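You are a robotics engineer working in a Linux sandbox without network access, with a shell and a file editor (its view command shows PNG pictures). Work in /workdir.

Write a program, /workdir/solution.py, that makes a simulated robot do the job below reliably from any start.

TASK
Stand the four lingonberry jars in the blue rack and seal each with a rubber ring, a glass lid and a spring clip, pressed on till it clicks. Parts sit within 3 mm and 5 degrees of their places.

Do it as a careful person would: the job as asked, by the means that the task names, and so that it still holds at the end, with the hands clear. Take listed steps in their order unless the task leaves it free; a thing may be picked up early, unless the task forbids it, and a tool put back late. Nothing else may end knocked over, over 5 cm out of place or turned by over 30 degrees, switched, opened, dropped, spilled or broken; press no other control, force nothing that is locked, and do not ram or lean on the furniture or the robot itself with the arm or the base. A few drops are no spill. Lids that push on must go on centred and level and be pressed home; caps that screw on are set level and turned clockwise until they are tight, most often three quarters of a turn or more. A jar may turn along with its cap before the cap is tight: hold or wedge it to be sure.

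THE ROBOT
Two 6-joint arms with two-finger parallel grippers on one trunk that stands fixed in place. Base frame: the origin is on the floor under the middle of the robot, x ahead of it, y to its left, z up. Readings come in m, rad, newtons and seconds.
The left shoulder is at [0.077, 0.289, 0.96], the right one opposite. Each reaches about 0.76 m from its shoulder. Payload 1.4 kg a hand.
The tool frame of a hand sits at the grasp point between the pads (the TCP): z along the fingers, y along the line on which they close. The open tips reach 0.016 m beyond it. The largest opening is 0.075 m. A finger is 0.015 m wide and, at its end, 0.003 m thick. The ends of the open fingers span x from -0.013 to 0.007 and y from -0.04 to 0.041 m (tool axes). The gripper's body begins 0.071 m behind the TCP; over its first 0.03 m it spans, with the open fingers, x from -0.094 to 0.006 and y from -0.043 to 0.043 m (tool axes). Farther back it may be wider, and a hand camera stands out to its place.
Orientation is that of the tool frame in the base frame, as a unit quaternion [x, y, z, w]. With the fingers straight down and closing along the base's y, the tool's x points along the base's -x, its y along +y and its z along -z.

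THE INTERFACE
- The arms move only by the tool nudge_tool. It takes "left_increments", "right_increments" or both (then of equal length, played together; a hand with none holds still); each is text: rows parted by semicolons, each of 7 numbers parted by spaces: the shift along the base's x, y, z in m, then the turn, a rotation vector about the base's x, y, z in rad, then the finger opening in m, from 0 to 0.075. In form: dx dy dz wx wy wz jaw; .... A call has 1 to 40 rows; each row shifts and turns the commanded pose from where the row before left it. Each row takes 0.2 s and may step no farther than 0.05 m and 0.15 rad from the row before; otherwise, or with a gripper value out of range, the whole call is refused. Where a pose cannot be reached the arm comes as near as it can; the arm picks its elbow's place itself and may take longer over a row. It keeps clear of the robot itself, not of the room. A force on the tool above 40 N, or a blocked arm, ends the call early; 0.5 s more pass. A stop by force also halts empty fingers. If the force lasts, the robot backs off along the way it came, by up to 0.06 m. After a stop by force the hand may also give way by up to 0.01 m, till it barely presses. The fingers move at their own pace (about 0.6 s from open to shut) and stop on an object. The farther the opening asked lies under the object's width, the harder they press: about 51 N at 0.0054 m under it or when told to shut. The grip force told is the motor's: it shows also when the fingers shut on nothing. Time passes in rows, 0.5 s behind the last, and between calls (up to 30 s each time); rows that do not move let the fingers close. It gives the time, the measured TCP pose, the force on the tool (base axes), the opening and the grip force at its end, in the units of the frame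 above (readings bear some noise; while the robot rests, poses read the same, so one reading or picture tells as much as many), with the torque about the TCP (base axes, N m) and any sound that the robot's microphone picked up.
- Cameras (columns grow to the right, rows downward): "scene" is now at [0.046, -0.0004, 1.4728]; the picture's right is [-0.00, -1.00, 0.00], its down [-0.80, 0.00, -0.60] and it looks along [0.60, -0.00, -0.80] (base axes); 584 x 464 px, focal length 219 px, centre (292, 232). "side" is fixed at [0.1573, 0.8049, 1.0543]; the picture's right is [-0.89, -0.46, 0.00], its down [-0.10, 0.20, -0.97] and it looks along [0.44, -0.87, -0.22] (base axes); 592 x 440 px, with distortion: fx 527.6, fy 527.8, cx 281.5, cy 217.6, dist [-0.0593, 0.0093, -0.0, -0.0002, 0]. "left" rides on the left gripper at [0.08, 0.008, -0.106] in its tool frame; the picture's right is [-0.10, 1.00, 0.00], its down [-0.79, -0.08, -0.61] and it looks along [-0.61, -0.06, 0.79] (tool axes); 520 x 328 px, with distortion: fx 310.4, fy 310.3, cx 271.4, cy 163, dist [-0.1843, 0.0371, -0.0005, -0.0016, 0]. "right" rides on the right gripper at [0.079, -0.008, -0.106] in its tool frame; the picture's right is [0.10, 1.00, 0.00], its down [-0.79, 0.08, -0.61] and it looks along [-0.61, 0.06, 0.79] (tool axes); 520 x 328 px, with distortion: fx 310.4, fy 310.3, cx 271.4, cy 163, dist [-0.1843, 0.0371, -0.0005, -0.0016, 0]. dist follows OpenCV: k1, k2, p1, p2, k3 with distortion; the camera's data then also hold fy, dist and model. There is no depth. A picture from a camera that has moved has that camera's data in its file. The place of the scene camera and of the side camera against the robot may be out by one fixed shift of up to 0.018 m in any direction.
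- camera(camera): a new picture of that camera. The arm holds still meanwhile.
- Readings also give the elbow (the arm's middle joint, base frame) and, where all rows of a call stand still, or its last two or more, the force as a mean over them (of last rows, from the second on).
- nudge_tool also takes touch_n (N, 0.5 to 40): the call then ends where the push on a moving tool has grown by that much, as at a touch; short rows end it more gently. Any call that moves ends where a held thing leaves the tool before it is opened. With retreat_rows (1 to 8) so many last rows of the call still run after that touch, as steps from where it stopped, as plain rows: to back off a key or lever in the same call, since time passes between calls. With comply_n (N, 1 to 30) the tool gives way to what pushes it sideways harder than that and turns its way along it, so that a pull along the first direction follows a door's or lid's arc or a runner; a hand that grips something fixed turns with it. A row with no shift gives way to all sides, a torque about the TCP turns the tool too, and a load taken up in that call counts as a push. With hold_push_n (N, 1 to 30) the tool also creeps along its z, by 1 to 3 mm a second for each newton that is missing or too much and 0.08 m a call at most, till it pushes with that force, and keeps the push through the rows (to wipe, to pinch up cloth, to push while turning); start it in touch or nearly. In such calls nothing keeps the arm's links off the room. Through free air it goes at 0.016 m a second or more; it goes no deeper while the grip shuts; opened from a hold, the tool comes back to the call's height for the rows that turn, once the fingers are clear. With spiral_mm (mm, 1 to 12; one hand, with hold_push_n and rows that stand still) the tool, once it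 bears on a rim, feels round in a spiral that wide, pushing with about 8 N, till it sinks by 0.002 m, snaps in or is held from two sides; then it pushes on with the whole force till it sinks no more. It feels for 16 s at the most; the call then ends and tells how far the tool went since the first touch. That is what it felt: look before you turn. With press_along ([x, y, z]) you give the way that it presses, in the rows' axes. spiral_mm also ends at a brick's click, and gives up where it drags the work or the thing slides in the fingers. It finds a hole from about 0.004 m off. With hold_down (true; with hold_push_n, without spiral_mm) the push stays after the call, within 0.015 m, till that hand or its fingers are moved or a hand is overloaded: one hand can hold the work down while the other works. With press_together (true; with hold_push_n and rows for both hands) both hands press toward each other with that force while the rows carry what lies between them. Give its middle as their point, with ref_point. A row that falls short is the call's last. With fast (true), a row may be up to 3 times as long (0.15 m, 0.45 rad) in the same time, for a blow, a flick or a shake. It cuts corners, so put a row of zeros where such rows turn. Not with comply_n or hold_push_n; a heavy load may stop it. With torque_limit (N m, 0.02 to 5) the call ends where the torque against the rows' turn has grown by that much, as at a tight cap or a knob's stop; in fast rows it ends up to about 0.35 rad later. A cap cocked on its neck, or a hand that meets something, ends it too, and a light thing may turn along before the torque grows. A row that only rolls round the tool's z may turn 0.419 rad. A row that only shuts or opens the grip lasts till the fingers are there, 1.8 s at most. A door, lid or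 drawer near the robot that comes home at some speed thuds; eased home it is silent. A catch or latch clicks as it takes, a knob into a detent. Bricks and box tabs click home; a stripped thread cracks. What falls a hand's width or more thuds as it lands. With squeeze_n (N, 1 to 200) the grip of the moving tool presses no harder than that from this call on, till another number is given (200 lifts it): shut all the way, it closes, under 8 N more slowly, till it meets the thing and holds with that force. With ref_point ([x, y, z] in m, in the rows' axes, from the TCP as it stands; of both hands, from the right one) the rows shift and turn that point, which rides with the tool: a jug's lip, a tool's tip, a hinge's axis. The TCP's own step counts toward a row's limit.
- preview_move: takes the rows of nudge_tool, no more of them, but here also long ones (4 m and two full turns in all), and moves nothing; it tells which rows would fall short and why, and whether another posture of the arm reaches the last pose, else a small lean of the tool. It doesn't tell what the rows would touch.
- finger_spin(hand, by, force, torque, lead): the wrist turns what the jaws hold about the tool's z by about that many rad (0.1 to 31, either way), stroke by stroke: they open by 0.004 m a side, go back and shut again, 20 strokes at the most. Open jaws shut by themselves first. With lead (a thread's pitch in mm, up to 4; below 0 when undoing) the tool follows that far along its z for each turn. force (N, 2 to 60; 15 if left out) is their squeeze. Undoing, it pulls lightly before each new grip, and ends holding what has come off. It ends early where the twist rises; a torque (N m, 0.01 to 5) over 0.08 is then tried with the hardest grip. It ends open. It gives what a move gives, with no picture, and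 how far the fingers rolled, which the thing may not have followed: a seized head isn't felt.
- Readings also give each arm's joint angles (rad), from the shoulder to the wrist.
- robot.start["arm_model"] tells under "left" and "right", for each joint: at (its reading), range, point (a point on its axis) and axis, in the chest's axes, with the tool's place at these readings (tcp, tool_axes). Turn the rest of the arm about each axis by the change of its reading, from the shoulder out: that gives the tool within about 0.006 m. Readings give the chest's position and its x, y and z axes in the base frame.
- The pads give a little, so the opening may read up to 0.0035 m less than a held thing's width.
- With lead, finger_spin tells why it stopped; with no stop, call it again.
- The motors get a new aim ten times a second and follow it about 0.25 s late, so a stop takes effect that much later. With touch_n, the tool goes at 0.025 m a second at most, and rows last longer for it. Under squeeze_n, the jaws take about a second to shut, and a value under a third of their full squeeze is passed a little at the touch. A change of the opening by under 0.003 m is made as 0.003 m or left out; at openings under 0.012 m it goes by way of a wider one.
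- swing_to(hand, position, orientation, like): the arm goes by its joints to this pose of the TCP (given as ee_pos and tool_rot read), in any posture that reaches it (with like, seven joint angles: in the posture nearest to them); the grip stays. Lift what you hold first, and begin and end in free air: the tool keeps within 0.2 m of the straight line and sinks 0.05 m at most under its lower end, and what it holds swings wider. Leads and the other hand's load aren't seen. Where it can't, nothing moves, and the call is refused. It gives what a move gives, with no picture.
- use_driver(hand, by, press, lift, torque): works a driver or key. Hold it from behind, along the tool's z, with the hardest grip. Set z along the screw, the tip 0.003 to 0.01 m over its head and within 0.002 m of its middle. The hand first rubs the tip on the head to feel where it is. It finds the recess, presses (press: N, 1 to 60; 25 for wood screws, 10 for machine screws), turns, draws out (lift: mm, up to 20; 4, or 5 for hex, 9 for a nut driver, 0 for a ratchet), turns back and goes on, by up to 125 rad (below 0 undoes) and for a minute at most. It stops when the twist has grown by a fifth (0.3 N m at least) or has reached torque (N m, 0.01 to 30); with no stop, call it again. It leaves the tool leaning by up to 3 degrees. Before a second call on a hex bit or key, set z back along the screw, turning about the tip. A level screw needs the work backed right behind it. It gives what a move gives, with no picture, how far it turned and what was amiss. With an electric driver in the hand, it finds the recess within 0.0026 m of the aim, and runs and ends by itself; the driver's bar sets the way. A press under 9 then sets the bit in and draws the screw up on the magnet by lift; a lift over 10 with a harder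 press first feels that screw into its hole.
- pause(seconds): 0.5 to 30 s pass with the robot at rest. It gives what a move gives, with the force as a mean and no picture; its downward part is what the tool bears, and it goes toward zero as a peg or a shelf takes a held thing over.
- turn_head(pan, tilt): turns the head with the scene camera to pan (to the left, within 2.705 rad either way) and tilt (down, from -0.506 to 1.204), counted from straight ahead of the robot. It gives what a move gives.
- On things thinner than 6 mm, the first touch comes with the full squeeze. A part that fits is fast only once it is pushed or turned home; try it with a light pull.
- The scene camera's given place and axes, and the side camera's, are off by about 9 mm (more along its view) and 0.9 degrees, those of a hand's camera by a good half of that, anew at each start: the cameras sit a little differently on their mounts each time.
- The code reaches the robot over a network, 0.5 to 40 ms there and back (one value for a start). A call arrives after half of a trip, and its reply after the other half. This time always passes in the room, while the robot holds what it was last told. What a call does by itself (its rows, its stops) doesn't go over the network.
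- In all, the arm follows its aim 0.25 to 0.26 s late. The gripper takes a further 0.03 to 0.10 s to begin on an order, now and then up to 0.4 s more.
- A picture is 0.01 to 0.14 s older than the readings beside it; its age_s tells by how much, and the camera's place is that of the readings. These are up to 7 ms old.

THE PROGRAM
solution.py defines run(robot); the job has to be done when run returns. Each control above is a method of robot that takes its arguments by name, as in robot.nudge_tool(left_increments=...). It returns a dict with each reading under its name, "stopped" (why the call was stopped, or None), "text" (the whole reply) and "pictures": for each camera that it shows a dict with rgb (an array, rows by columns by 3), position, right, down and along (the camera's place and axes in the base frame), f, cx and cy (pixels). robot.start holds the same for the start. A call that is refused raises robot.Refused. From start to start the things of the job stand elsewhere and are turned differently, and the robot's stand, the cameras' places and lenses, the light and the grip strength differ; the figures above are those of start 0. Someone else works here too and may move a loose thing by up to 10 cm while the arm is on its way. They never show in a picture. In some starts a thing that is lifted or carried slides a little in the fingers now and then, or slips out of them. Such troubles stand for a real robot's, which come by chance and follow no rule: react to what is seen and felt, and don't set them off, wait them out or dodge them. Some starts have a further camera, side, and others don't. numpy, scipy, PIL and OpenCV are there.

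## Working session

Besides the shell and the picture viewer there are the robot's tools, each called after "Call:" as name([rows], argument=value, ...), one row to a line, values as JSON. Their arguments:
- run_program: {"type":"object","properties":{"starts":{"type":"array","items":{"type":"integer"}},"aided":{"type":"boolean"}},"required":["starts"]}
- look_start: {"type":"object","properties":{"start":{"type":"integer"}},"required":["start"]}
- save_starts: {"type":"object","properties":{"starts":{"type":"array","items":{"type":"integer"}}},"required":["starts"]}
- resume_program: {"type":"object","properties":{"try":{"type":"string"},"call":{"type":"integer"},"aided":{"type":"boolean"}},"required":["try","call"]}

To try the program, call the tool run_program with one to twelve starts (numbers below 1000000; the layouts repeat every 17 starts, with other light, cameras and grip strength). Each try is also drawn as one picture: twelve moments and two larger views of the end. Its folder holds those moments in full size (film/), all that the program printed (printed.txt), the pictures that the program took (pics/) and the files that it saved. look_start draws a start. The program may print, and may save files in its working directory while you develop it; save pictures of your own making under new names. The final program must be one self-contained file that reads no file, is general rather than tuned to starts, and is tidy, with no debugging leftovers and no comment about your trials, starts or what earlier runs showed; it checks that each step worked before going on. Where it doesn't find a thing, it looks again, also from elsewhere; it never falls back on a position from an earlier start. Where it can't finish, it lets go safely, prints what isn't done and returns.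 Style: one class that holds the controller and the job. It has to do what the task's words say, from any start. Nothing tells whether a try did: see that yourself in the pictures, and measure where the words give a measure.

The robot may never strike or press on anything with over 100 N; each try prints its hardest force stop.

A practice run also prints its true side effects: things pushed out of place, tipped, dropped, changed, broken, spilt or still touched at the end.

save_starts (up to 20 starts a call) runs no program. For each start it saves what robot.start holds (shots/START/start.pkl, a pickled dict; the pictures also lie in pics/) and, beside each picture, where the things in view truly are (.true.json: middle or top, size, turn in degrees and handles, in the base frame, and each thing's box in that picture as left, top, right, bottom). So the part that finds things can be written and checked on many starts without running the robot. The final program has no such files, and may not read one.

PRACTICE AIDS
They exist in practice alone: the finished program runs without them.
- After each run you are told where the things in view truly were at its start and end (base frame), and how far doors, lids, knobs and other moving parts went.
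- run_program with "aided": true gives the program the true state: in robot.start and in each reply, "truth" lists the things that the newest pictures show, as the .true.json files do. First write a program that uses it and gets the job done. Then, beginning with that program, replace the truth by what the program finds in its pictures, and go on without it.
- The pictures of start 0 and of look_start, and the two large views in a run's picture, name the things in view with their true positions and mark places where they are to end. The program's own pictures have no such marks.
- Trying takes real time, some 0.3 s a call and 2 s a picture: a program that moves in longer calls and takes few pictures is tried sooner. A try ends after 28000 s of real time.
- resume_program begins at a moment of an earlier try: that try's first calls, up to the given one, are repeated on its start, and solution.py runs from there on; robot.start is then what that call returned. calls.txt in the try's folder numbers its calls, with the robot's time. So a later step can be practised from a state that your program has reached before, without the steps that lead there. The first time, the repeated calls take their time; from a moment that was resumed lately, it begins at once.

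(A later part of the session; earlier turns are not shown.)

```bash
cd /workdir && cat src/c_arm.py
```

```text
# ---------------------------------------------------------------- the controller and the job

class Preserver:
    def __init__(self, robot):
        self.robot = robot
        self.reading = robot.start
        self.heard = ""
        self.rack = None
        self.rack_sightings = []
        self.things = []
        self.pegs = []
        self.wells = [Record(place=place, stack=[]) for place in well_places()]
        self.arms = [self.make_arm("left", 1), self.make_arm("right", -1)]

    def make_arm(self, name, side):
        arm = Record(name=name, side=side, flaws=np.zeros(15), bias=np.zeros(6), free_bias=np.zeros(6), jaw=OPEN,
                     load=None, parked=False)
        position, frame = arm.command = arm.aim = self.measured(arm)
        view = arm.blank = make_view(self.robot.start["pictures"][name])
        arm.mount = (view.origin - position) @ frame, frame.T @ view.axes
        return arm

    # ------------------------------------------------------------ moving

    def measured(self, arm):
        return np.array(self.reading[arm.name + "_ee_pos"]), from_quaternion(self.reading[arm.name + "_tool_rot"])

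    def joints(self, arm):
        return inverse(arm.side, *self.measured(arm))[0]

    def pose(self, arm):
        """Where the tool truly is, as far as the arm's flaws are known."""
        return true_pose(arm.side, self.joints(arm), arm.flaws)

    def opening(self, arm):
        return self.reading[arm.name + "_gripper_width"]

    def motor_angles(self, arm, position, frame):
        q = inverse(arm.side, position - arm.flaws[12:], frame)[0]
        return q - joint_errors(arm.side, q, arm.flaws)

    def slack(self, arm, position, frame):
        """How far, in about rad, a pose lies within the arm's reach; below zero it lies outside."""
        q, stretch = inverse(arm.side, position - arm.flaws[12:], frame)
        q = q - joint_errors(arm.side, q, arm.flaws)
        to_stretch = min(q[2], np.pi) - FOREARM_BEND - 0.3 if stretch > 0 else -1
        return min(np.min(q - JOINT_LOW) - 0.04, np.min(JOINT_HIGH - q) - 0.04, to_stretch)

    def send(self, arm, targets, jaws=None, **options):
        """Plays one row for each set of motor angles. Tells whether all of them ran."""
        rows, arm.parked = [], False
        position, frame = arm.command
        for q, jaw in zip(targets, jaws or [arm.jaw] * len(targets)):
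            new_position, new_frame = forward(arm.side, q)
            step = np.r_[new_position - position, turn_between(frame, new_frame)]
            parts = int(max(np.linalg.norm(step[:3]) / 0.049, np.linalg.norm(step[3:]) / 0.148)) + 1
            rows += [" ".join(f"{value:.6f}" for value in (*step / parts, jaw))] * parts
            position, frame, arm.jaw = new_position, new_frame, jaw
        for first in range(0, len(rows), 40):
            self.reading = self.robot.nudge_tool(**{arm.name + "_increments": ";".join(rows[first:first + 40])}, **options)
            self.heard += "".join(line for line in self.reading["text"].splitlines() if line.startswith("heard"))
            if self.reading["stopped"] or "out of reach" in self.reading["text"]:
                arm.command, arm.aim = self.measured(arm), self.pose(arm)
                return False
        arm.command = position, frame
        return True

    def grip(self, arm, jaw, force=200):
        return self.send(arm, [inverse(arm.side, *arm.command)[0]], [jaw], squeeze_n=force)

    def line(self, arm, position, frame, step):
        """Motor angles along the straight line from the present aim to a new one."""
        start, start_frame = arm.aim
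        rotation = turn_between(start_frame, frame)
        count = int(max(np.linalg.norm(position - start) / step, np.linalg.norm(rotation) / 0.08)) + 1
        arm.aim = position, frame
        return [self.motor_angles(arm, start + (position - start) * share, turn(rotation * share) @ start_frame)
                for share in np.arange(1, count + 1) / count]

    def glide(self, arm, position, frame=None, step=0.005, settle=True):
        """A precise straight move. A small dither keeps the joints from sticking. In free air it then fades out, and
        what is left between aim and reading is made up for in later moves."""
        path = self.line(arm, position, arm.aim[1] if frame is None else frame, step)
        goal, shake = path[-1], dither(arm.side, path[-1])
        sizes = [1.15] * len(path) + list(FADE if settle else FADE[-2:]) + [0]
        path += [goal] * (len(sizes) - len(path))
        done = self.send(arm, [q + arm.bias + shake * size * (-1) ** i for i, (q, size) in enumerate(zip(path, sizes))])
        if done and settle:
            arm.bias = np.clip(arm.bias + 0.8 * (goal - self.joints(arm)), -0.04, 0.04)
        return done

    def pushed(self, arm, path):
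        """The path from the present reading, with each moving joint led by its dead band."""
        lead = np.abs(dither(arm.side, path[0])) * np.clip((path[-1] - path[0]) / 0.002, -1, 1)
        return [q + arm.bias + 0.8 * lead for q in path[1:]]

    def slide(self, arm, shift, step=0.015):
        """A smooth straight move without dither."""
        start = self.motor_angles(arm, *arm.aim)
        return self.send(arm, self.pushed(arm, [start] + self.line(arm, arm.aim[0] + shift, arm.aim[1], step)))

    def slide_to(self, arm, position, frame):
        """A quick straight move."""
        return self.send(arm, [q + arm.bias for q in self.line(arm, position, frame, 0.025)])

    def sweep(self, arm, poses):
        """Motor angles through these poses, even in the joints and short enough for one row each."""
        corners = [self.motor_angles(arm, *pose) for pose in poses]
        path = []
        for first, second in zip(corners, corners[1:]):
            (start, start_frame), (end, end_frame) = forward(arm.side, first), forward(arm.side, second)
            count = int(max(np.linalg.norm(end - start) / 0.035, np.linalg.norm(turn_between(start_frame, end_frame)) / 0.13,
                            np.abs(second - first).max() / 0.13)) + 1
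            path += [first + (second - first) * i / count for i in range(1, count + 1)]
        return path

    def raised(self, arm, pose, height):
        """The pose lifted to at least this height, and drawn toward the arm's own circle as far as needed."""
        position, frame = pose
        position = flat(position) + UP * max(position[2], height)
        outward = unit(flat(position - shoulder(arm.side)))
        inward = outward * np.sign(apart(position, shoulder(arm.side)) - 0.3)
        for back in np.arange(0, 0.15, 0.01):
            if self.slack(arm, position - inward * back, frame) > 0:
                return position - inward * back, frame
        return pose

    def travel(self, arm, position, frame):
        """A quick move through free air, as low as the things on the table allow."""
        start, goal = arm.aim, (position, frame)
        obstacles = self.obstacles()
        wanted = min([0.025] + [self.room(arm, *pose, obstacles) - 0.002 for pose in (start, goal)])
        options = []
        for height in np.arange(min(start[0][2], position[2]), 1.01, 0.015).tolist() + [1.01]:
            corners = [start, self.raised(arm, start, height), self.raised(arm, goal, height), goal]
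            path = self.sweep(arm, corners)
            poses = [true_pose(arm.side, q, arm.flaws) for q in path]
            room = min(self.room(arm, *pose, obstacles)
                       - min(0.025, wanted + 0.5 * min(apart(pose[0], start[0]), apart(pose[0], position)))
                       for pose in poses)
            options.append((room, path))
            if room >= 0:
                break
        arm.aim = goal
        path = max(options, key=lambda option: option[0])[1]
        return self.send(arm, [q + arm.bias for q in path])

    def park(self, arm):
        position = np.array([0.27, 0.46 * arm.side, 0.99])
        arm.parked = arm.parked or self.travel(arm, position, hand_frame(bearing(arm.side, position), 0))

    def make_way(self, arm):
        """Parks the other arm."""
        self.park(self.arms[arm.side > 0])

    def holds(self, arm):
        if arm.load is None:
            return False
        narrowest, widest = PARTS[arm.load.thing.kind].widths
        return narrowest < self.opening(arm) < widest

    def check(self, arm, done=True):
        """Gives up the present move if the load is gone or the arm was stopped."""
        if arm.load and not self.holds(arm):
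            raise RuntimeError(f"the {arm.load.thing.kind} is not in the hand")
        if not done:
            raise RuntimeError(f"the arm was stopped: {self.reading['stopped'] or 'out of reach'}")

    def steady(self, arm, position, frame, tolerance=0.001):
        """Glides to a pose in free air until the readings agree with it."""
        for _ in range(3):
            self.check(arm, self.glide(arm, position, frame, 0.008))
            miss = self.pose(arm)[0] - position
            if np.linalg.norm(miss * (1, 1, 0.6)) < tolerance:
                break
        arm.free_bias = arm.bias

    def rise(self, arm, height):
        """Lifts the hand straight up, drawing it in where the arm would not reach."""
        self.check(arm, self.slide(arm, UP * 0.02, 0.012))
        position = self.raised(arm, arm.aim, arm.aim[0][2] + height - 0.02)[0]
        self.check(arm, self.slide(arm, position - arm.aim[0], 0.02))

    # ------------------------------------------------------------ room for the hand

    def obstacles(self, *without):
        """Upright cylinders (x, y, radius, top) that the hand has to keep clear of, save these things and their pegs."""
        found = [(*shoulder(arm.side)[:2], 0.065, 1.05) for arm in self.arms]
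        if self.rack and all(apart(thing.position, self.rack.position) > PLATE_RADIUS for thing in without):
            found.append((*self.rack.position[:2], PLATE_RADIUS, PLATE + 0.034))
        found += [(*peg[:2], 0.024, ON_PUCK + 0.005) for peg in self.pegs
                  if not any(is_on_peg(thing) and apart(thing.position, peg) < 0.03 for thing in without)]
        without += tuple(arm.load.thing for arm in self.arms if arm.load)
        for thing in self.things:
            if not any(thing is other for other in without):
                points = points_of(thing)
                middle = points.mean(0)
                found.append((*middle[:2], np.linalg.norm((points - middle)[:, :2], axis=1).max(), points[:, 2].max()))
        return np.array(found)

    def room(self, arm, position, frame, obstacles, opening=None):
        """The least gap to the obstacles, the boards and the robot's base plate: of the hand as it is, with its load,
        or of the bare hand at a given opening."""
        points = [HAND] + finger_points(arm.jaw if opening is None else opening)
        if arm.load and opening is None:
            points.append(arm.load.position + BODY[arm.load.thing.kind] @ arm.load.frame.T)
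        points = position + np.vstack(points) @ frame.T
        beside = np.linalg.norm(points[:, None, :2] - obstacles[:, :2], axis=2) - obstacles[:, 2]
        gaps = np.maximum(beside, points[:, 2:] - obstacles[:, 3])
        return min(gaps.min(), np.maximum(points[:, 0] - BASE_FRONT, points[:, 2] - BASE_TOP).min(),
                   points[:len(HAND), 2].min() - BOARD)

    # ------------------------------------------------------------ looking

    def picture(self, arm):
        """A picture of the hand's camera, placed in the room by the arm's true pose."""
        view = make_view(self.robot.camera(camera=arm.name)["pictures"][arm.name])
        view.joints, view.opening = self.joints(arm), self.opening(arm)
        return self.placed(arm, view)

    def placed(self, arm, view):
        position, frame = view.tool = true_pose(arm.side, view.joints, arm.flaws)
        view.origin, view.axes = position + frame @ arm.mount[0], frame @ arm.mount[1]
        view.hidden = np.zeros_like(view.hidden)
        for points in finger_points(view.opening) + [PALM]:
            paint(view.hidden, view, position + points @ frame.T)
        view.hidden = cv2.dilate(view.hidden, np.ones((9, 9), np.uint8))
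        return view

    def masked(self, arm, view, things=()):
        """The picture without the hand's load and these things."""
        hidden = np.zeros_like(view.hidden)
        for thing in things:
            paint(hidden, view, points_of(thing))
        if arm.load:
            points = view.tool[0] + (arm.load.position + BODY[arm.load.thing.kind] @ arm.load.frame.T) @ view.tool[1].T
            paint(hidden, view, points)
        return changed(view, hidden=view.hidden | cv2.dilate(hidden, np.ones((5, 5), np.uint8)))

    def toward(self, arm, view, place):
        """The picture without the load and the things that stand between the camera and a place."""
        return self.masked(arm, view, [thing for thing in self.things if apart(thing.position, place) > 0.045
                                       and apart(thing.position, view.origin) < apart(place, view.origin)
                                       and not (arm.load and thing is arm.load.thing)])

    def look_near(self, arm, position, frame, points):
        """Takes a picture of some points from near a pose and turned like it, so that the arm's errors are the same."""
        obstacles, options = self.obstacles(), []
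        for shift in product((0, 0.04), (0, -0.04, 0.04, -0.075, 0.075), (-0.065, -0.1, -0.135), (0, 0.035)):
            look = self.raised(arm, (position + frame @ shift[:3] + UP * shift[3], frame), 0)
            if self.slack(arm, *look) > 0:
                view = self.placed(arm, changed(arm.blank, joints=self.motor_angles(arm, *look), opening=arm.jaw))
                view = self.toward(arm, view, points.mean(0))
                options.append((8 * np.linalg.norm(look[0] - position) - 2.5 * in_sight(view, project(view, points)).mean()
                                - 100 * min(self.room(arm, *look, obstacles), 0.022), look))
        if not options:
            raise RuntimeError("there is no place to look from")
        look = min(options, key=lambda option: option[0])[1]
        self.check(arm, self.travel(arm, *look) and self.glide(arm, *look))
        return self.picture(arm)

    def vantage(self, arm, target, distance, yaw, lean):
        """The pose from which the target shows above the fingertips in the hand's picture."""
        frame = hand_frame(bearing(arm.side, target) + yaw, lean)
        origin, axes = arm.mount
        return target - frame @ (origin + distance * unit(axes[:, 2] - 0.22 * axes[:, 1])), frame

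    def look_at(self, arm, target, distance, yaw=0.0, lean=0.0, lowest=0.86):
        """Takes a picture of a place, from as near to the wished yaw and lean as the arm can get."""
        self.make_way(arm)
        options = []
        obstacles = self.obstacles()
        for more_yaw in np.arange(-90, 91, 15) * DEG:
            for more_lean in np.arange(-30, 41, 5) * DEG:
                for farther in (0, 0.03, 0.06, 0.1):
                    position, frame = self.vantage(arm, target, distance + farther, yaw + more_yaw, lean + more_lean)
                    cost = abs(more_yaw) + 2 * abs(more_lean) + 8 * farther
                    if position[2] >= lowest and self.slack(arm, position, frame) > 0:
                        options.append((cost, position, frame))
        for _, position, frame in sorted(options, key=lambda option: option[0]):
            eye = position + frame @ arm.mount[0]
            edge = eye[0] + (target[0] - 0.05 - eye[0]) * max(eye[2] - BASE_TOP, 0) / (eye[2] - target[2])
            if edge > BASE_FRONT and self.room(arm, position, frame, obstacles) > 0.03:
                self.travel(arm, position, frame)
                self.grip(arm, arm.jaw)
                return self.picture(arm)
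        return None

    # ------------------------------------------------------------ calibration

    def find_fingers(self, arm, views):
        """Finds how the camera truly sits on the hand, from where the open fingers show."""
        view = changed(views[0], rgb=np.max([view.rgb for view in views], 0), origin=arm.mount[0], axes=arm.mount[1],
                       hidden=np.zeros_like(views[0].hidden))
        found = align([view], finger_outline(OPEN), np.zeros(3), np.eye(3), [0.008] * 6, (40, 30, 20, 14, 8, 5, 3, 2, 2))
        if found.fit > 0.6:
            arm.mount = (view.origin - found.position) @ found.frame, found.frame.T @ view.axes
        return found.fit > 0.6

    def calibrate(self):
        """Fits both arms' flaws, and the rack's place, to all sightings of the rack."""
        def rack_pose(x):
            return np.array([x[30], x[31], PLATE]), turn(UP * x[32])

        def residual(x):
            rack, rack_frame = rack_pose(x)
            errors = []
            for arm, q, offset, relative in self.rack_sightings:
                position, frame = true_pose(arm.side, q, x[:15] if arm.side > 0 else x[15:30])
                camera = frame @ arm.mount[1]
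                seen = turn(UP * round(turn_between(camera @ relative, rack_frame)[2] / (np.pi / 2)) * np.pi / 2)
                seen = seen @ camera @ relative
                errors += [(position + frame @ arm.mount[0] + camera @ offset - rack) / MM,
                           np.cross(rack_frame.T, seen.T).sum(0) / 2 / 0.004]
            return np.concatenate(errors)

        spread = np.r_[np.tile([0.03] * 6 + [0.05] * 6 + [0.005] * 3, 2), 1, 1, 1]
        x = np.r_[self.arms[0].flaws, self.arms[1].flaws, self.rack.position[:2], turn_between(np.eye(3), self.rack.frame)[2]]
        for scale in (30, 5, 1, 1):
            x = solve(residual, x, spread, scale, 1)
        self.rack.position, self.rack.frame = rack_pose(x)
        for arm, flaws in zip(self.arms, (x[:15], x[15:30])):
            aim = self.motor_angles(arm, *arm.aim)
            arm.flaws = flaws
            arm.aim = true_pose(arm.side, aim, flaws)

    def learn_arm(self, arm):
        """Looks at the rack from several postures to learn how far the arm truly lies from its readings."""
        fingers_found, views, count = False, [], 0
        postures = [(0, 0, 0.33), (45, -10, 0.3), (-45, 10, 0.3), (0, 25, 0.33), (0, -15, 0.3), (20, 10, 0.36), (-20, 0, 0.36)]
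        for yaw, lean, distance in postures:
            view = self.look_at(arm, self.rack.position, distance, yaw * DEG, lean * DEG, 0.88 if count else 0.92)
            if view is None:
                continue
            views.append(view)
            if len(views) <= 3 or not fingers_found:
                fingers_found = self.find_fingers(arm, views)
            found = find_rack(self.placed(arm, view), self.rack.position)
            if found:
                if not self.rack_sightings:
                    self.rack.frame = turn(UP * turn_between(np.eye(3), found.frame)[2])
                self.rack_sightings.append((arm, view.joints, (found.position - view.origin) @ view.axes,
                                            view.axes.T @ found.frame))
                self.calibrate()
                count += 1
            if count >= 4 and fingers_found:
                return True
        return count >= 2 and fingers_found

    def spot_rack(self):
        """Finds the rack's rough place with the head's camera."""
        for pan, tilt in ((0, 1.05), (0.3, 1.2), (-0.3, 1.2), (0, 0.85)):
            self.reading = self.robot.turn_head(pan=pan, tilt=tilt)
            middle = blue_disc(make_view(self.robot.camera(camera="scene")["pictures"]["scene"]), X * 0.4, 0.45)
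            if middle is not None:
                self.rack = Record(position=middle, frame=np.eye(3))
                return True
        return False
```

```bash
cd /workdir && cat src/d_find.py src/d_plan.py
```

```text
    # ------------------------------------------------------------ knowing where things are

    def loose(self, kind):
        return [thing for thing in self.things if thing.kind == kind and thing.well is None]

    def forget(self, thing):
        self.things = [other for other in self.things if other is not thing]

    def notice(self, view):
        """Adds the loose parts that a picture shows to those already known."""
        for kind in ("ring", "lid", "jar", "clip"):
            for place in suspects(view, kind)[:8]:
                pixel = project(view, place)
                rivals = [thing for thing in self.things if thing.kind != kind and thing.score > PARTS[thing.kind].sure + 0.1]
                if apart(place, self.rack.position) < PLATE_RADIUS + 0.01 or any(
                        apart(on_level(view, pixel, top_of(thing)[2]), top_of(thing)) < 0.03 for thing in rivals):
                    continue
                found = locate(view, kind, resting_poses(kind, place), 0.03 if kind == "jar" else 0.012, 4)
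                if is_credible(view, found) and TABLE - 0.02 < found.position[2] < TABLE + 0.045:
                    self.remember(found)

    def remember(self, found):
        """Of two sightings in one place, the surer one stands."""
        def margin(thing):
            return thing.score - PARTS[thing.kind].sure

        same = [thing for thing in self.things if thing.well is None
                and apart(top_of(thing), top_of(found)) < (0.045 if thing.kind == found.kind else 0.025)]
        if all(margin(found) > margin(thing) for thing in same):
            for thing in same:
                self.forget(thing)
            self.things.append(changed(found, well=None, tried=[], missed=False))
            self.update(self.things[-1], found)

    def update(self, thing, found):
        thing.position, thing.frame, thing.score = found.position, found.frame, found.score
        if is_on_peg(thing) and is_level(thing.frame):
            self.pegs = [peg for peg in self.pegs if apart(peg, thing.position) > 0.05] + [thing.position]

    def sight_again(self, arm, view, thing, radius):
        """Fits a loose part near where it is known to be. Tells whether it is there."""
        view = self.toward(arm, view, thing.position)
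        found = locate(view, thing.kind, [(thing.position, thing.frame)] + resting_poses(thing.kind, middle_of(thing)), radius)
        if is_credible(view, found):
            self.update(thing, at_rest([view], found, (TABLE, BOARD, ON_PUCK) if thing.kind == "ring" else (TABLE, BOARD)))
        return is_credible(view, found)

    def survey(self, arm, spots, distance=0.36):
        for spot in spots:
            view = self.look_at(arm, np.array([max(spot[0], 0.26), spot[1], PLATE]), distance, 0, -15 * DEG, 0.9)
            if view:
                self.notice(view)

    def survey_side(self, arm, round_):
        """Looks over one side of the table; each round does so from other places."""
        spots = (((-0.08, 0.33), (0.03, 0.38), (0.14, 0.3)),
                 ((-0.1, 0.2), (0.08, 0.2), (0.16, 0.42), (0.0, 0.5), (-0.13, 0.45)),
                 ((-0.16, 0.3), (-0.03, 0.28), (0.08, 0.33), (0.2, 0.33), (0.08, 0.52), (-0.14, 0.05), (0.14, 0.05)))[round_]
        self.survey(arm, [self.rack.position[:2] + (x, y * arm.side) for x, y in spots], 0.36 - 0.03 * round_)

    def search(self, kind, count, rounds):
        """Looks round until this many loose parts of a kind are known. The side with fewer of them comes first."""
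        for round_ in rounds:
            for arm in sorted(self.arms, key=lambda arm: sum((thing.position[1] - self.rack.position[1]) * arm.side > 0
                                                             for thing in self.things if thing.kind == kind)):
                if len(self.loose(kind)) < count:
                    self.survey_side(arm, round_)

    def seat(self, well, kind):
        return flat(self.rack.position + self.rack.frame @ well.place) + UP * PARTS[kind].seat

    def move_rack(self, position, frame):
        """Takes the rack, and what stands in it, to be at this pose."""
        self.rack.position, self.rack.frame = flat(position) + UP * PLATE, levelled(frame)
        for well in self.wells:
            for thing in well.stack:
                thing.position = self.seat(well, thing.kind)

    def sight_rack(self, arm, view):
        """Fits the rack near where it is known to stand, or gives None."""
        view = self.masked(arm, view, [thing for well in self.wells for thing in well.stack])
        _, position, frame = slide_over(view, rack_outline, [(self.rack.position, self.rack.frame)], 0.015)[0]
        found = align([view], rack_outline, position, frame, [0.01, 0.01, 0.0005, 0.003, 0.003, 0.1], (6, 4, 3, 2, 2))
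        return found if found.fit > 0.5 and found.seen > 60 else None

    def sight_jar(self, arm, view, well):
        """Fits the jar in a well, with what is already on it, or gives None."""
        outline, seat = stack_outline(len(well.stack)), self.seat(well, "jar")
        view = self.toward(arm, view, seat)
        guess = slide_over(view, outline, [(seat, np.eye(3))], 0.02)[0][1]
        found = fit_part([view], "jar", guess, np.eye(3), [0.005, 0.005, 0.001, 0.003, 0.003, 0.001], outline)
        return found if found.score > 0.45 else None

    def find_rack_again(self):
        """Finds the rack, with whatever stands in it, after it has been moved. A free hand does the looking."""
        def outline(eye):
            return rack_outline(eye) + [(points + place, *rest) for well in self.wells if well.stack
                                        for place in [well.place + UP * (PARTS["jar"].seat - PLATE)]
                                        for points, *rest in stack_outline(len(well.stack))(eye - place)]

        arm = min(self.arms, key=lambda arm: 2 * bool(arm.load) + arm.parked)
        for distance, yaw in ((0.36, 0), (0.42, 35), (0.42, -35)):
            view = self.look_at(arm, self.rack.position, distance, yaw * DEG, -10 * DEG, 0.94)
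            middle = view and blue_disc(view, self.rack.position, 0.2)
            if middle is None:
                continue
            middle = align([view], plate_outline, middle, np.eye(3), [0.02, 0.02] + [0.001] * 4, (16, 10, 6, 4)).position
            poses = [(middle, self.rack.frame @ turn(UP * yaw)) for yaw in np.arange(-44, 45, 2) * DEG]
            self.move_rack(*slide_over(view, outline, poses, 0.01)[0][1:])
            found = self.sight_rack(arm, view)
            if found:
                self.move_rack(found.position, found.frame)
                return True
        return False

    # ------------------------------------------------------------ planning

    def pose_cost(self, arm, position, frame, obstacles, opening):
        """How awkward a tool pose is: near the arm's limits, near other things, or near the card behind the rack."""
        slack = min(self.slack(arm, position, frame), self.slack(arm, position + UP * 0.025, frame))
        if slack < 0:
            return np.inf
        cramp = max(0.02 - self.room(arm, position, frame, obstacles, opening), 0)
        tips = position + np.vstack([points[5:8] for points in finger_points(opening)]) @ frame.T
        body = position + HAND @ frame.T
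        behind = np.max(body[:, 0] - 0.2 * (body[:, 2] - TABLE)) - max(self.rack.position[0] + 0.14, position[0] + 0.03)
        return (max(1 - slack / 0.2, 0) ** 2 + (cramp / 0.01) ** 2 + 100 * max(cramp - 0.018, 0) / 0.01
                + (max(TABLE - 0.004 - tips[:, 2].min(), 0) / 0.002) ** 2 + (max(behind, 0) / 0.03) ** 2)

    def best_yaw(self, arm, place, pose_at, obstacles, opening, dislike=lambda yaw: 0):
        """The least cost of the pose `pose_at(yaw)` near this place, and its yaw."""
        best = (np.inf, 0.0)
        if apart(place, shoulder(arm.side)) < 0.72:
            for offset in sorted(np.arange(-120, 121, 15) * DEG, key=abs):
                yaw = bearing(arm.side, place) + offset
                cost = 0.5 * offset ** 2 + dislike(yaw)
                if cost < best[0]:
                    best = min(best, (cost + self.pose_cost(arm, *pose_at(yaw), obstacles, opening), yaw))
        return best

    def take_pose(self, thing, yaw, lean, side):
        """The grasp on a part. A ring that is stuck on its peg is taken as it will hang once it has been loosened."""
        position, axis = thing.position, thing.frame[:, 2]
        if is_stuck(thing):
            low = -side * across(yaw)
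            position, axis = position + low * HANG_SHIFT, unit(UP + low * HANG_SLOPE)
        return grasp_pose(PARTS[thing.kind].tips, position, axis, yaw, lean, side)

    def take_options(self, arm, thing):
        """For each way to hold a part, the cost and the yaw of the best grasp. Yaws already tried cost more."""
        if is_lying(thing):
            return [(self.lying_grasp(arm, thing)[0], 0.0)] * len(LEANS)

        def dislike(yaw, side):
            cost = sum(max(np.cos(2 * (yaw - old)), 0) for old in thing.tried)
            if side and not is_level(thing.frame) and not is_stuck(thing):
                below_top = 1 + side * across(yaw) @ unit(flat(thing.frame[:, 2]))
                cost += 8 * below_top ** 2 + 100 * (below_top > 0.55)
            return cost

        obstacles = self.obstacles(thing, *self.beneath(thing))
        return [self.best_yaw(arm, thing.position, lambda yaw: self.take_pose(thing, yaw, lean, side), obstacles,
                              PARTS[thing.kind].approach, lambda yaw: dislike(yaw, side))
                for side, lean in product(PARTS[thing.kind].sides, LEANS)]

    def beneath(self, thing):
        return [other for well in self.wells for other in well.stack if apart(other.position, thing.position) < 0.03]

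    def put_options(self, arm, kind, well):
        part, seat, obstacles = PARTS[kind], self.seat(well, kind), self.obstacles(*well.stack)
        return [self.best_yaw(arm, seat, lambda yaw: grasp_pose(part.tips, seat, UP, yaw, lean, side), obstacles, part.approach)
                for side, lean in product(part.sides, LEANS)]

    def best_move(self, arm, thing, well, takes, puts):
        moves = [Record(arm=arm, thing=thing, well=well, yaw=take[1], lean=lean, side=side,
                        cost=min(take[0] + put[0] + ((lean - 8 * DEG) / (20 * DEG)) ** 2, 1e4))
                 for take, put, (side, lean) in zip(takes, puts, product(PARTS[thing.kind].sides, LEANS))]
        return min(moves, key=lambda move: move.cost)

    def next_move(self, kind, wells):
        """Shares the loose parts of a kind out among these wells, and gives the move that should come first."""
        things = sorted(self.loose(kind), key=lambda thing: 0.05 * len(thing.tried) - thing.score)[:len(wells)]
        puts = [[self.put_options(arm, kind, well) for arm in self.arms] for well in wells]
        moves = []
        for thing in things:
            takes = [self.take_options(arm, thing) for arm in self.arms]
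            moves.append([min((self.best_move(arm, thing, well, *options) for arm, *options in zip(self.arms, takes, put)),
                              key=lambda move: move.cost) for well, put in zip(wells, puts)])
        shares = [[row[i] for row, i in zip(moves, order)] for order in permutations(range(len(wells)), len(things))]
        share = [move for move in min(shares, key=lambda share: sum(move.cost for move in share)) if move.cost < AWKWARD]
        return min(share, default=None, key=lambda move: 2 * move.arm.parked + 0.3 * move.cost + 0.4 * len(move.thing.tried)
                   - 8 * apart(self.seat(move.well, kind), shoulder(move.arm.side)))

    def lying_grasp(self, arm, jar):
        """The cost and the pose of the best grasp across the flange of a jar that lies on its side."""
        axis, obstacles, best = jar.frame[:, 2], self.obstacles(jar), (np.inf, None)
        options = [((lean / (25 * DEG)) ** 2 + (roll / (15 * DEG)) ** 2 + (skew / (8 * DEG)) ** 2,
                    turn(axis * roll) @ hand_frame(np.arctan2(axis[1], axis[0]) + way + skew, lean))
                   for way in (0, np.pi) for skew in np.array([-16, -8, 0, 8, 16]) * DEG
                   for lean in np.arange(-30, 46, 7.5) * DEG for roll in np.arange(-30, 31, 6) * DEG]
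        for cost, frame in sorted(options, key=lambda option: option[0]):
            if cost < best[0]:
                pose = top_of(jar) - frame @ PIVOT, frame
                best = min(best, (cost + self.pose_cost(arm, *pose, obstacles, OPEN), pose), key=lambda option: option[0])
        return best

    def pinch_pose(self, arms, place, tips, along, obstacles):
        """The best arm and pose for a pinch across something round, as nearly as may be along this direction."""
        options = []
        for arm, lean in product(arms, LEANS):
            cost, yaw = self.best_yaw(arm, place, lambda yaw: grasp_pose(tips, place, UP, yaw, lean), obstacles, OPEN,
                                      lambda yaw: 8 * (1 - (across(yaw) @ along) ** 2))
            options.append((cost + (lean / (20 * DEG)) ** 2 + arm.parked, arm, *grasp_pose(tips, place, UP, yaw, lean)))
        cost, arm, position, frame = min(options, key=lambda option: option[0])
        if cost > AWKWARD:
            raise RuntimeError("there is no good way to pinch the ring")
        return arm, position, frame

    def put_pose(self, arm, seat, yaw):
        """The tool pose that holds the load level on this seat."""
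        frame = turn(UP * yaw) @ FINGERS_DOWN @ tilt_to(-arm.load.frame[:, 2]).T
        return seat - frame @ arm.load.position, frame

    def put_yaw(self, arm, seat, obstacles):
        kind = arm.load.thing.kind
        cost, yaw = self.best_yaw(arm, seat, lambda yaw: self.put_pose(arm, seat, yaw), obstacles, PARTS[kind].approach)
        if cost > AWKWARD:
            raise RuntimeError(f"the {kind} can't be brought there as it lies in the hand")
        return yaw
```

```bash
cd /workdir && cat src/d_take.py src/d_zput.py src/d_zzjob.py
```

```text
    # ------------------------------------------------------------ taking a part

    def plan_again(self, move):
        """Plans the grasp for where the part is now known to be, and gives its pose."""
        arm, thing = move.arm, move.thing
        if is_lying(thing):
            cost, pose = self.lying_grasp(arm, thing)
        else:
            best = self.best_move(arm, thing, move.well, self.take_options(arm, thing), self.put_options(arm, thing.kind, move.well))
            move.yaw, move.lean, move.side = best.yaw, best.lean, best.side
            cost, pose = best.cost, self.take_pose(thing, move.yaw, move.lean, move.side)
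        if cost > AWKWARD:
            raise RuntimeError(f"there is no good way to take the {thing.kind}")
        return pose

    def look_over(self, arm, thing, pose):
        """Looks at a loose part from just over a grasp or, failing that, from above. Forgets it if it isn't there."""
        arm.jaw = OPEN
        if not is_lying(thing) and self.sight_again(arm, self.look_near(arm, *pose, points_of(thing)), thing, 0.02):
            return
        view = self.look_at(arm, middle_of(thing), 0.25, 0, -10 * DEG)
        if not view or not self.sight_again(arm, view, thing, 0.025):
            self.forget(thing)
            self.survey(arm, [thing.position], 0.38)
            raise RuntimeError(f"the {thing.kind} is not where it was")

    def close_look(self, move):
        """Looks at the part until the picture and the planned grasp agree. Gives the grasp's pose."""
        thing, pose = move.thing, self.plan_again(move)
        for _ in range(3):
            self.look_over(move.arm, thing, pose)
            earlier, pose = pose, self.plan_again(move)
            if is_stuck(thing) or (np.linalg.norm(pose[0] - earlier[0]) < 0.02
                                   and np.linalg.norm(turn_between(earlier[1], pose[1])) < 22 * DEG):
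                break
        return pose

    def reach_in(self, arm, position, frame, opening, depth=0.03):
        """Brings the fingers round something, along their own length."""
        arm.jaw = opening
        over = position - frame[:, 2] * depth
        if np.linalg.norm(turn_between(arm.aim[1], frame)) > 5 * DEG or apart(arm.aim[0], over) > 0.03:
            self.check(arm, self.travel(arm, *self.raised(arm, (over - frame[:, 2] * 0.015, frame), 0)))
        self.steady(arm, over, frame, 0.002)
        self.check(arm, self.glide(arm, position, settle=False))

    def pinch_lightly(self, arm):
        """Closes the fingers on a ring till they press with a few newtons."""
        opening = RING_PINCH
        for _ in range(4):
            self.grip(arm, opening + 0.0035)
            self.grip(arm, opening)
            force = self.reading[arm.name + "_grasp_force"]
            if 0.7 < force < 6.5:
                break
            if force < 30:
                opening += 0.0002 * np.sign(force - 3)

    def loosen(self, move):
        """Lifts a ring off its seat and leaves it hanging aslant on the peg, so that a finger gets inside it.
        The ring is rigid round the peg and soft above it, and only a light pinch gets it from one to the other."""
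        arm, ring = move.arm, move.thing
        low = -move.side * across(move.yaw)
        along = low if is_level(ring.frame) else unit(np.cross(UP, ring.frame[:, 2]))
        _, position, frame = self.pinch_pose([arm], flat(ring.position) + UP * ON_PUCK, -0.012, along, self.obstacles(ring))
        self.look_over(arm, ring, (position + UP * 0.012, frame))
        if not is_stuck(ring):
            return
        _, position, frame = self.pinch_pose([arm], flat(ring.position) + UP * ON_PUCK, -0.012, frame[:, 1], self.obstacles(ring))
        self.reach_in(arm, position, frame, OPEN, 0.024)
        self.pinch_lightly(arm)
        self.slide(arm, UP * 0.012, 0.0021)
        self.slide(arm, UP * (position[2] + 0.021 - arm.aim[0][2]), 0.003)
        self.slide(arm, frame[:, 1] * np.sign(frame[:, 1] @ low) * HANG_SHIFT, 0.0031)
        self.grip(arm, OPEN)
        self.slide(arm, UP * 0.015)
        ring.missed = False

    def take(self, move):
        arm, thing, part = move.arm, move.thing, PARTS[move.thing.kind]
        for _ in range(4):
            if is_stuck(thing):
                self.loosen(move)
            position, frame = self.close_look(move)
            if not is_stuck(thing):
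                break
        thing.tried.append(move.yaw)
        if is_stuck(thing):
            raise RuntimeError("the ring doesn't come off its seat")
        thing.missed = True
        self.reach_in(arm, position, frame, part.approach, 0.02 if move.side else 0.03)
        position, frame = self.pose(arm)
        offset = (thing.position - position) @ frame
        self.grip(arm, 0, 5 if is_lying(thing) else part.force)
        arm.load = Record(thing=thing, position=offset * (1, abs(move.side), 1), frame=frame.T @ thing.frame)
        self.check(arm)
        if thing.kind == "clip":
            self.grip(arm, 0)
        self.rise(arm, 0.085 if is_lying(thing) else 0.05)
        if is_lying(thing):
            self.swing_upright(arm, move.lean)
        self.see_load(arm, self.picture(arm), 0)
        thing.missed = False

    def see_load(self, arm, view, margin=0.15, pitches=(-10 * DEG, 0, 10 * DEG)):
        """Finds how the load lies in the hand. It stays between the pads, but may have slid and turned there. A new
        pose has to fit the picture better than the known one by a margin."""
        load, kind = arm.load, arm.load.thing.kind
        self.check(arm)
        tool, tool_frame = view.tool
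        rolls, spread = ((-12 * DEG, 0, 12 * DEG), [0.004, 0.003, 0.004, 0.1, 0.1, 0.05]) if kind == "ring" else (
            (0,), [0.004, 0.001, 0.004, 0.02, 0.1, 0.05])
        turns = [turn(Y * pitch) @ turn(X * roll) for pitch, roll in product(pitches, rolls)]
        poses = [(tool + tool_frame @ (PAD + each @ (load.position - PAD)) - UP * drop, tool_frame @ each @ load.frame)
                 for each, drop in product(turns, (0, 0.005, 0.01))]
        in_hand = changed(view, origin=arm.mount[0], axes=arm.mount[1])
        options = [fit_part([in_hand], kind, (position - tool) @ tool_frame, tool_frame.T @ frame, spread)
                   for _, position, frame in slide_over(view, OUTLINE[kind], poses, 0.008)[:4]]
        options.append(fit_part([in_hand], kind, load.position, load.frame, spread))
        found = max(options, key=lambda found: found.score - 10 * np.linalg.norm(found.position - load.position))
        known = fit_part([in_hand], kind, load.position, load.frame, [1e-5] * 6)
        if found.score > max(0.6 * PARTS[kind].sure, known.score + margin):
            load.position, load.frame = found.position, found.frame
        return changed(found, known=known.score)

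    def swing_upright(self, arm, lean):
        """A jar that is held lightly by its flange hangs some way off upright, where friction stops it. Turning the hand
        on beyond that sets how it hangs in the hand; then a firm grip keeps it so."""
        self.see_load(arm, self.picture(arm), 0, np.arange(-110, 111, 8) * DEG)
        position, frame = self.pose(arm)
        axis = frame @ arm.load.frame[:, 2]
        lag = abs(np.arcsin(axis @ unit(np.cross(frame[:, 1], UP))))
        held_at = np.arctan2(-arm.load.frame[0, 2], -arm.load.frame[2, 2])
        wound = lean - lag * np.sign(held_at - lean)
        outward = unit(flat(position - shoulder(arm.side)))
        position = shoulder(arm.side) + outward * 0.4
        yaw = bearing(arm.side, position)
        options = [(flat(position) + UP * 0.91, hand_frame(yaw, wound + (lean - wound) * share)) for share in np.arange(0, 1, 0.1)]
        self.check(arm, self.travel(arm, *next(pose for pose in options if self.slack(arm, *pose) > 0)))
        self.grip(arm, 0, PARTS["jar"].force)
        self.see_load(arm, self.picture(arm), 0, np.arange(-70, 71, 7) * DEG)

    # ------------------------------------------------------------ putting a part in its place

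    def sight_seat(self, arm, view, well):
        """Where the load's seat is as seen in this picture, or None."""
        kind = arm.load.thing.kind
        if kind != "jar":
            jar = self.sight_jar(arm, view, well)
            return jar and jar.position + UP * (PARTS[kind].seat - PARTS["jar"].seat)
        rack = self.sight_rack(arm, view)
        if rack:
            self.move_rack(rack.position, rack.frame)
        return rack and rack.position + rack.frame @ well.place + UP * (PARTS["jar"].seat - PLATE)

    def find_seat(self, arm, well):
        """Looks at a well from near the pose that puts the load there. Gives the seat and the yaw for that pose."""
        kind = arm.load.thing.kind
        for _ in range(3):
            self.make_way(arm)
            seat = self.seat(well, kind)
            yaw = self.put_yaw(arm, seat, self.obstacles(*well.stack))
            position, frame = self.put_pose(arm, seat, yaw)
            if kind == "jar":
                rims = [self.seat(each, kind) + circle(8, RIM_OUTER, 0.01) for each in self.wells + [well] if not each.stack]
                lean = min(angle_between(-UP, frame[:, 2]), 10 * DEG)
                view = self.look_near(arm, position + UP * 0.03, hand_frame(yaw, lean), np.vstack(rims))
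            else:
                view = self.look_near(arm, position, frame, flat(seat) + cylinder(0.029, 0.805, 0.825))
            self.see_load(arm, view)
            seat = self.sight_seat(arm, view, well)
            if seat is not None:
                return seat, yaw
            self.find_rack_again()
        raise RuntimeError(f"the place for the {kind} can't be seen")

    def lower(self, arm, seat, yaw):
        """Brings the load down from over its seat. Tells whether it got there. A ring is held just over the jar's
        neck, where the inner finger would land."""
        kind = arm.load.thing.kind
        position, frame = self.put_pose(arm, seat, yaw)
        if kind == "ring":
            over_neck = NECK_TOP - PARTS[kind].seat + max(seat[2] - tips_height(position, frame), 0)
            self.steady(arm, position + UP * (over_neck + 0.002), frame, 0.0007)
            return True
        self.steady(arm, position + UP * (PARTS[kind].hover - 0.008), frame)
        self.check(arm, self.glide(arm, position - UP * (0.01 if kind == "jar" else 0.005), step=0.004, settle=False))
        return self.pose(arm)[0][2] - position[2] < PARTS[kind].caught

    def put(self, arm, well):
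        """Sets the load on its seat and lets go. Where it is caught on the way down, it is lifted and tried a little
        to one side. Gives the hand's pose at the seat."""
        thing, part = arm.load.thing, PARTS[arm.load.thing.kind]
        seat, yaw = self.find_seat(arm, well)
        position, frame = self.put_pose(arm, seat, yaw)
        self.check(arm, self.travel(arm, *self.raised(arm, (position, frame), position[2] + part.hover + 0.015)))
        for aside in (0 * X, 0 * X, X, -X, Y, -Y):
            position, frame = self.put_pose(arm, seat, yaw)
            self.steady(arm, position + UP * part.hover, frame, 0.002)
            view = self.picture(arm)
            self.see_load(arm, view)
            seen = self.sight_seat(arm, view, well)
            if seen is not None and apart(seen, seat) < 0.007:
                seat = seen
            if self.lower(arm, seat + turn(UP * yaw) @ aside * 0.6 * min(part.caught or 0, 0.007), yaw):
                break
            self.check(arm, self.slide(arm, UP * (position[2] + part.hover - arm.aim[0][2])))
        else:
            raise RuntimeError(f"the {thing.kind} doesn't go down onto its seat")
        thing.clicked = thing.kind == "clip" and self.press(arm)
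        thing.position, thing.frame = seat, levelled(self.pose(arm)[1] @ arm.load.frame)
        self.let_go(arm, part.approach)
        return position, frame

    def press(self, arm):
        """Pushes straight down, harder and harder, until the clip clicks."""
        self.heard = ""
        for force in range(6, 46, 4):
            q = self.joints(arm)
            goal, shake = q + arm.bias - force * pad_moves(arm.side, q)[:, 2] / STIFFNESS, dither(arm.side, q)
            if not self.send(arm, [goal + shake, goal - shake, goal]) or "snap" in self.heard:
                break
        self.send(arm, [self.joints(arm) + arm.bias])
        arm.aim = self.pose(arm)
        return "snap" in self.heard

    def let_go(self, arm, opening):
        """Opens the hand and draws it back."""
        arm.load = None
        self.grip(arm, opening)
        arm.aim, arm.bias = self.pose(arm), arm.free_bias
        back = unit(UP - arm.aim[1][:, 2])
        self.slide(arm, self.raised(arm, (arm.aim[0] + back * 0.03, arm.aim[1]), 0)[0] - arm.aim[0], 0.012)
        arm.jaw = OPEN

    def put_back(self, arm):
        """Sets the load down where it came from."""
        self.make_way(arm)
        thing = arm.load.thing
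        place = flat(middle_of(thing)) + UP * (TABLE if is_lying(thing) else thing.position[2])
        position, frame = self.put_pose(arm, place, self.put_yaw(arm, place, self.obstacles(thing, *self.beneath(thing))))
        self.check(arm, self.travel(arm, *self.raised(arm, (position, frame), position[2] + 0.04)))
        self.steady(arm, position + UP * 0.025, frame, 0.003)
        self.glide(arm, position - UP * 0.006, step=0.004, settle=False)
        thing.position, thing.frame = place, levelled(self.pose(arm)[1] @ arm.load.frame)
        self.let_go(arm, PARTS[thing.kind].approach)

    def centre(self, well, thing):
        """A ring or lid that has come down on the jar's neck drops round it when it is pinched together with the flange."""
        place = self.seat(well, "ring")
        arm, position, frame = self.pinch_pose(self.arms, place, -0.007, unit(flat(thing.frame[:, 2])),
                                               self.obstacles(thing, *well.stack))
        self.make_way(arm)
        jar = self.sight_jar(arm, self.look_near(arm, position, frame, points_of(thing)), well)
        if jar:
            position = position + flat(jar.position - place)
        self.reach_in(arm, position, frame, OPEN)
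        self.grip(arm, 0, 10)
        self.let_go(arm, OPEN)
        return arm, (position, frame)

    # ------------------------------------------------------------ the job

    def examine(self, arm, view, well, thing):
        """Finds how a part lies on its well. Gives "seated", "crooked" or "missing"."""
        return "seated"

    def inspect(self, arm, pose, well, thing):
        """Checks a part that was just set down, and centres a crooked ring. Tells whether it sits right."""
        for pinches in range(5):
            state = self.examine(arm, self.look_near(arm, *pose, points_of(thing)), well, thing)
            if state != "crooked" or thing.kind not in ("ring", "lid") or pinches == 4:
                break
            arm, pose = self.centre(well, thing)
        if state == "missing":
            self.forget(thing)
        return state == "seated"

    def recover(self, arm):
        """Frees the hand after a move that went wrong."""
        if self.holds(arm):
            try:
                return self.put_back(arm)
            except RuntimeError as trouble:
                self.report(trouble)
        self.let_go(arm, max(arm.jaw, PARTS[arm.load.thing.kind].approach) if arm.load else arm.jaw)

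    def fit_one(self, move):
        try:
            self.make_way(move.arm)
            self.take(move)
            if self.inspect(move.arm, self.put(move.arm, move.well), move.well, move.thing):
                move.thing.well = move.well
                move.well.stack.append(move.thing)
        except RuntimeError as trouble:
            self.report(trouble)
            self.recover(move.arm)

    def report(self, text):
        print(text)

    def prepare(self):
        for arm in self.arms:
            self.park(arm)
        if not self.spot_rack():
            return False
        for arm in self.arms:
            self.learn_arm(arm)
            self.survey_side(arm, 0)
        return True

    def fit_all(self, level, kind):
        """Gives each well that is ready for it a part of this kind."""
        searches = [(1,), (0, 1, 2), (2, 1, 0)]
        for _ in range(14):
            wells = [well for well in self.wells if len(well.stack) == level]
            if not wells:
                return
            if len(searches) == 3 and len(self.loose(kind)) < len(wells):
                self.search(kind, len(wells), searches.pop(0))
            move = self.next_move(kind, wells)
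            if move:
                self.fit_one(move)
            elif searches:
                for thing in self.loose(kind):
                    thing.missed = True
                self.search(kind, len(wells), searches.pop(0))
            else:
                return

    def work(self):
        for level, kind in enumerate(PARTS):
            self.fit_all(level, kind)
        for arm in self.arms:
            self.park(arm)
```

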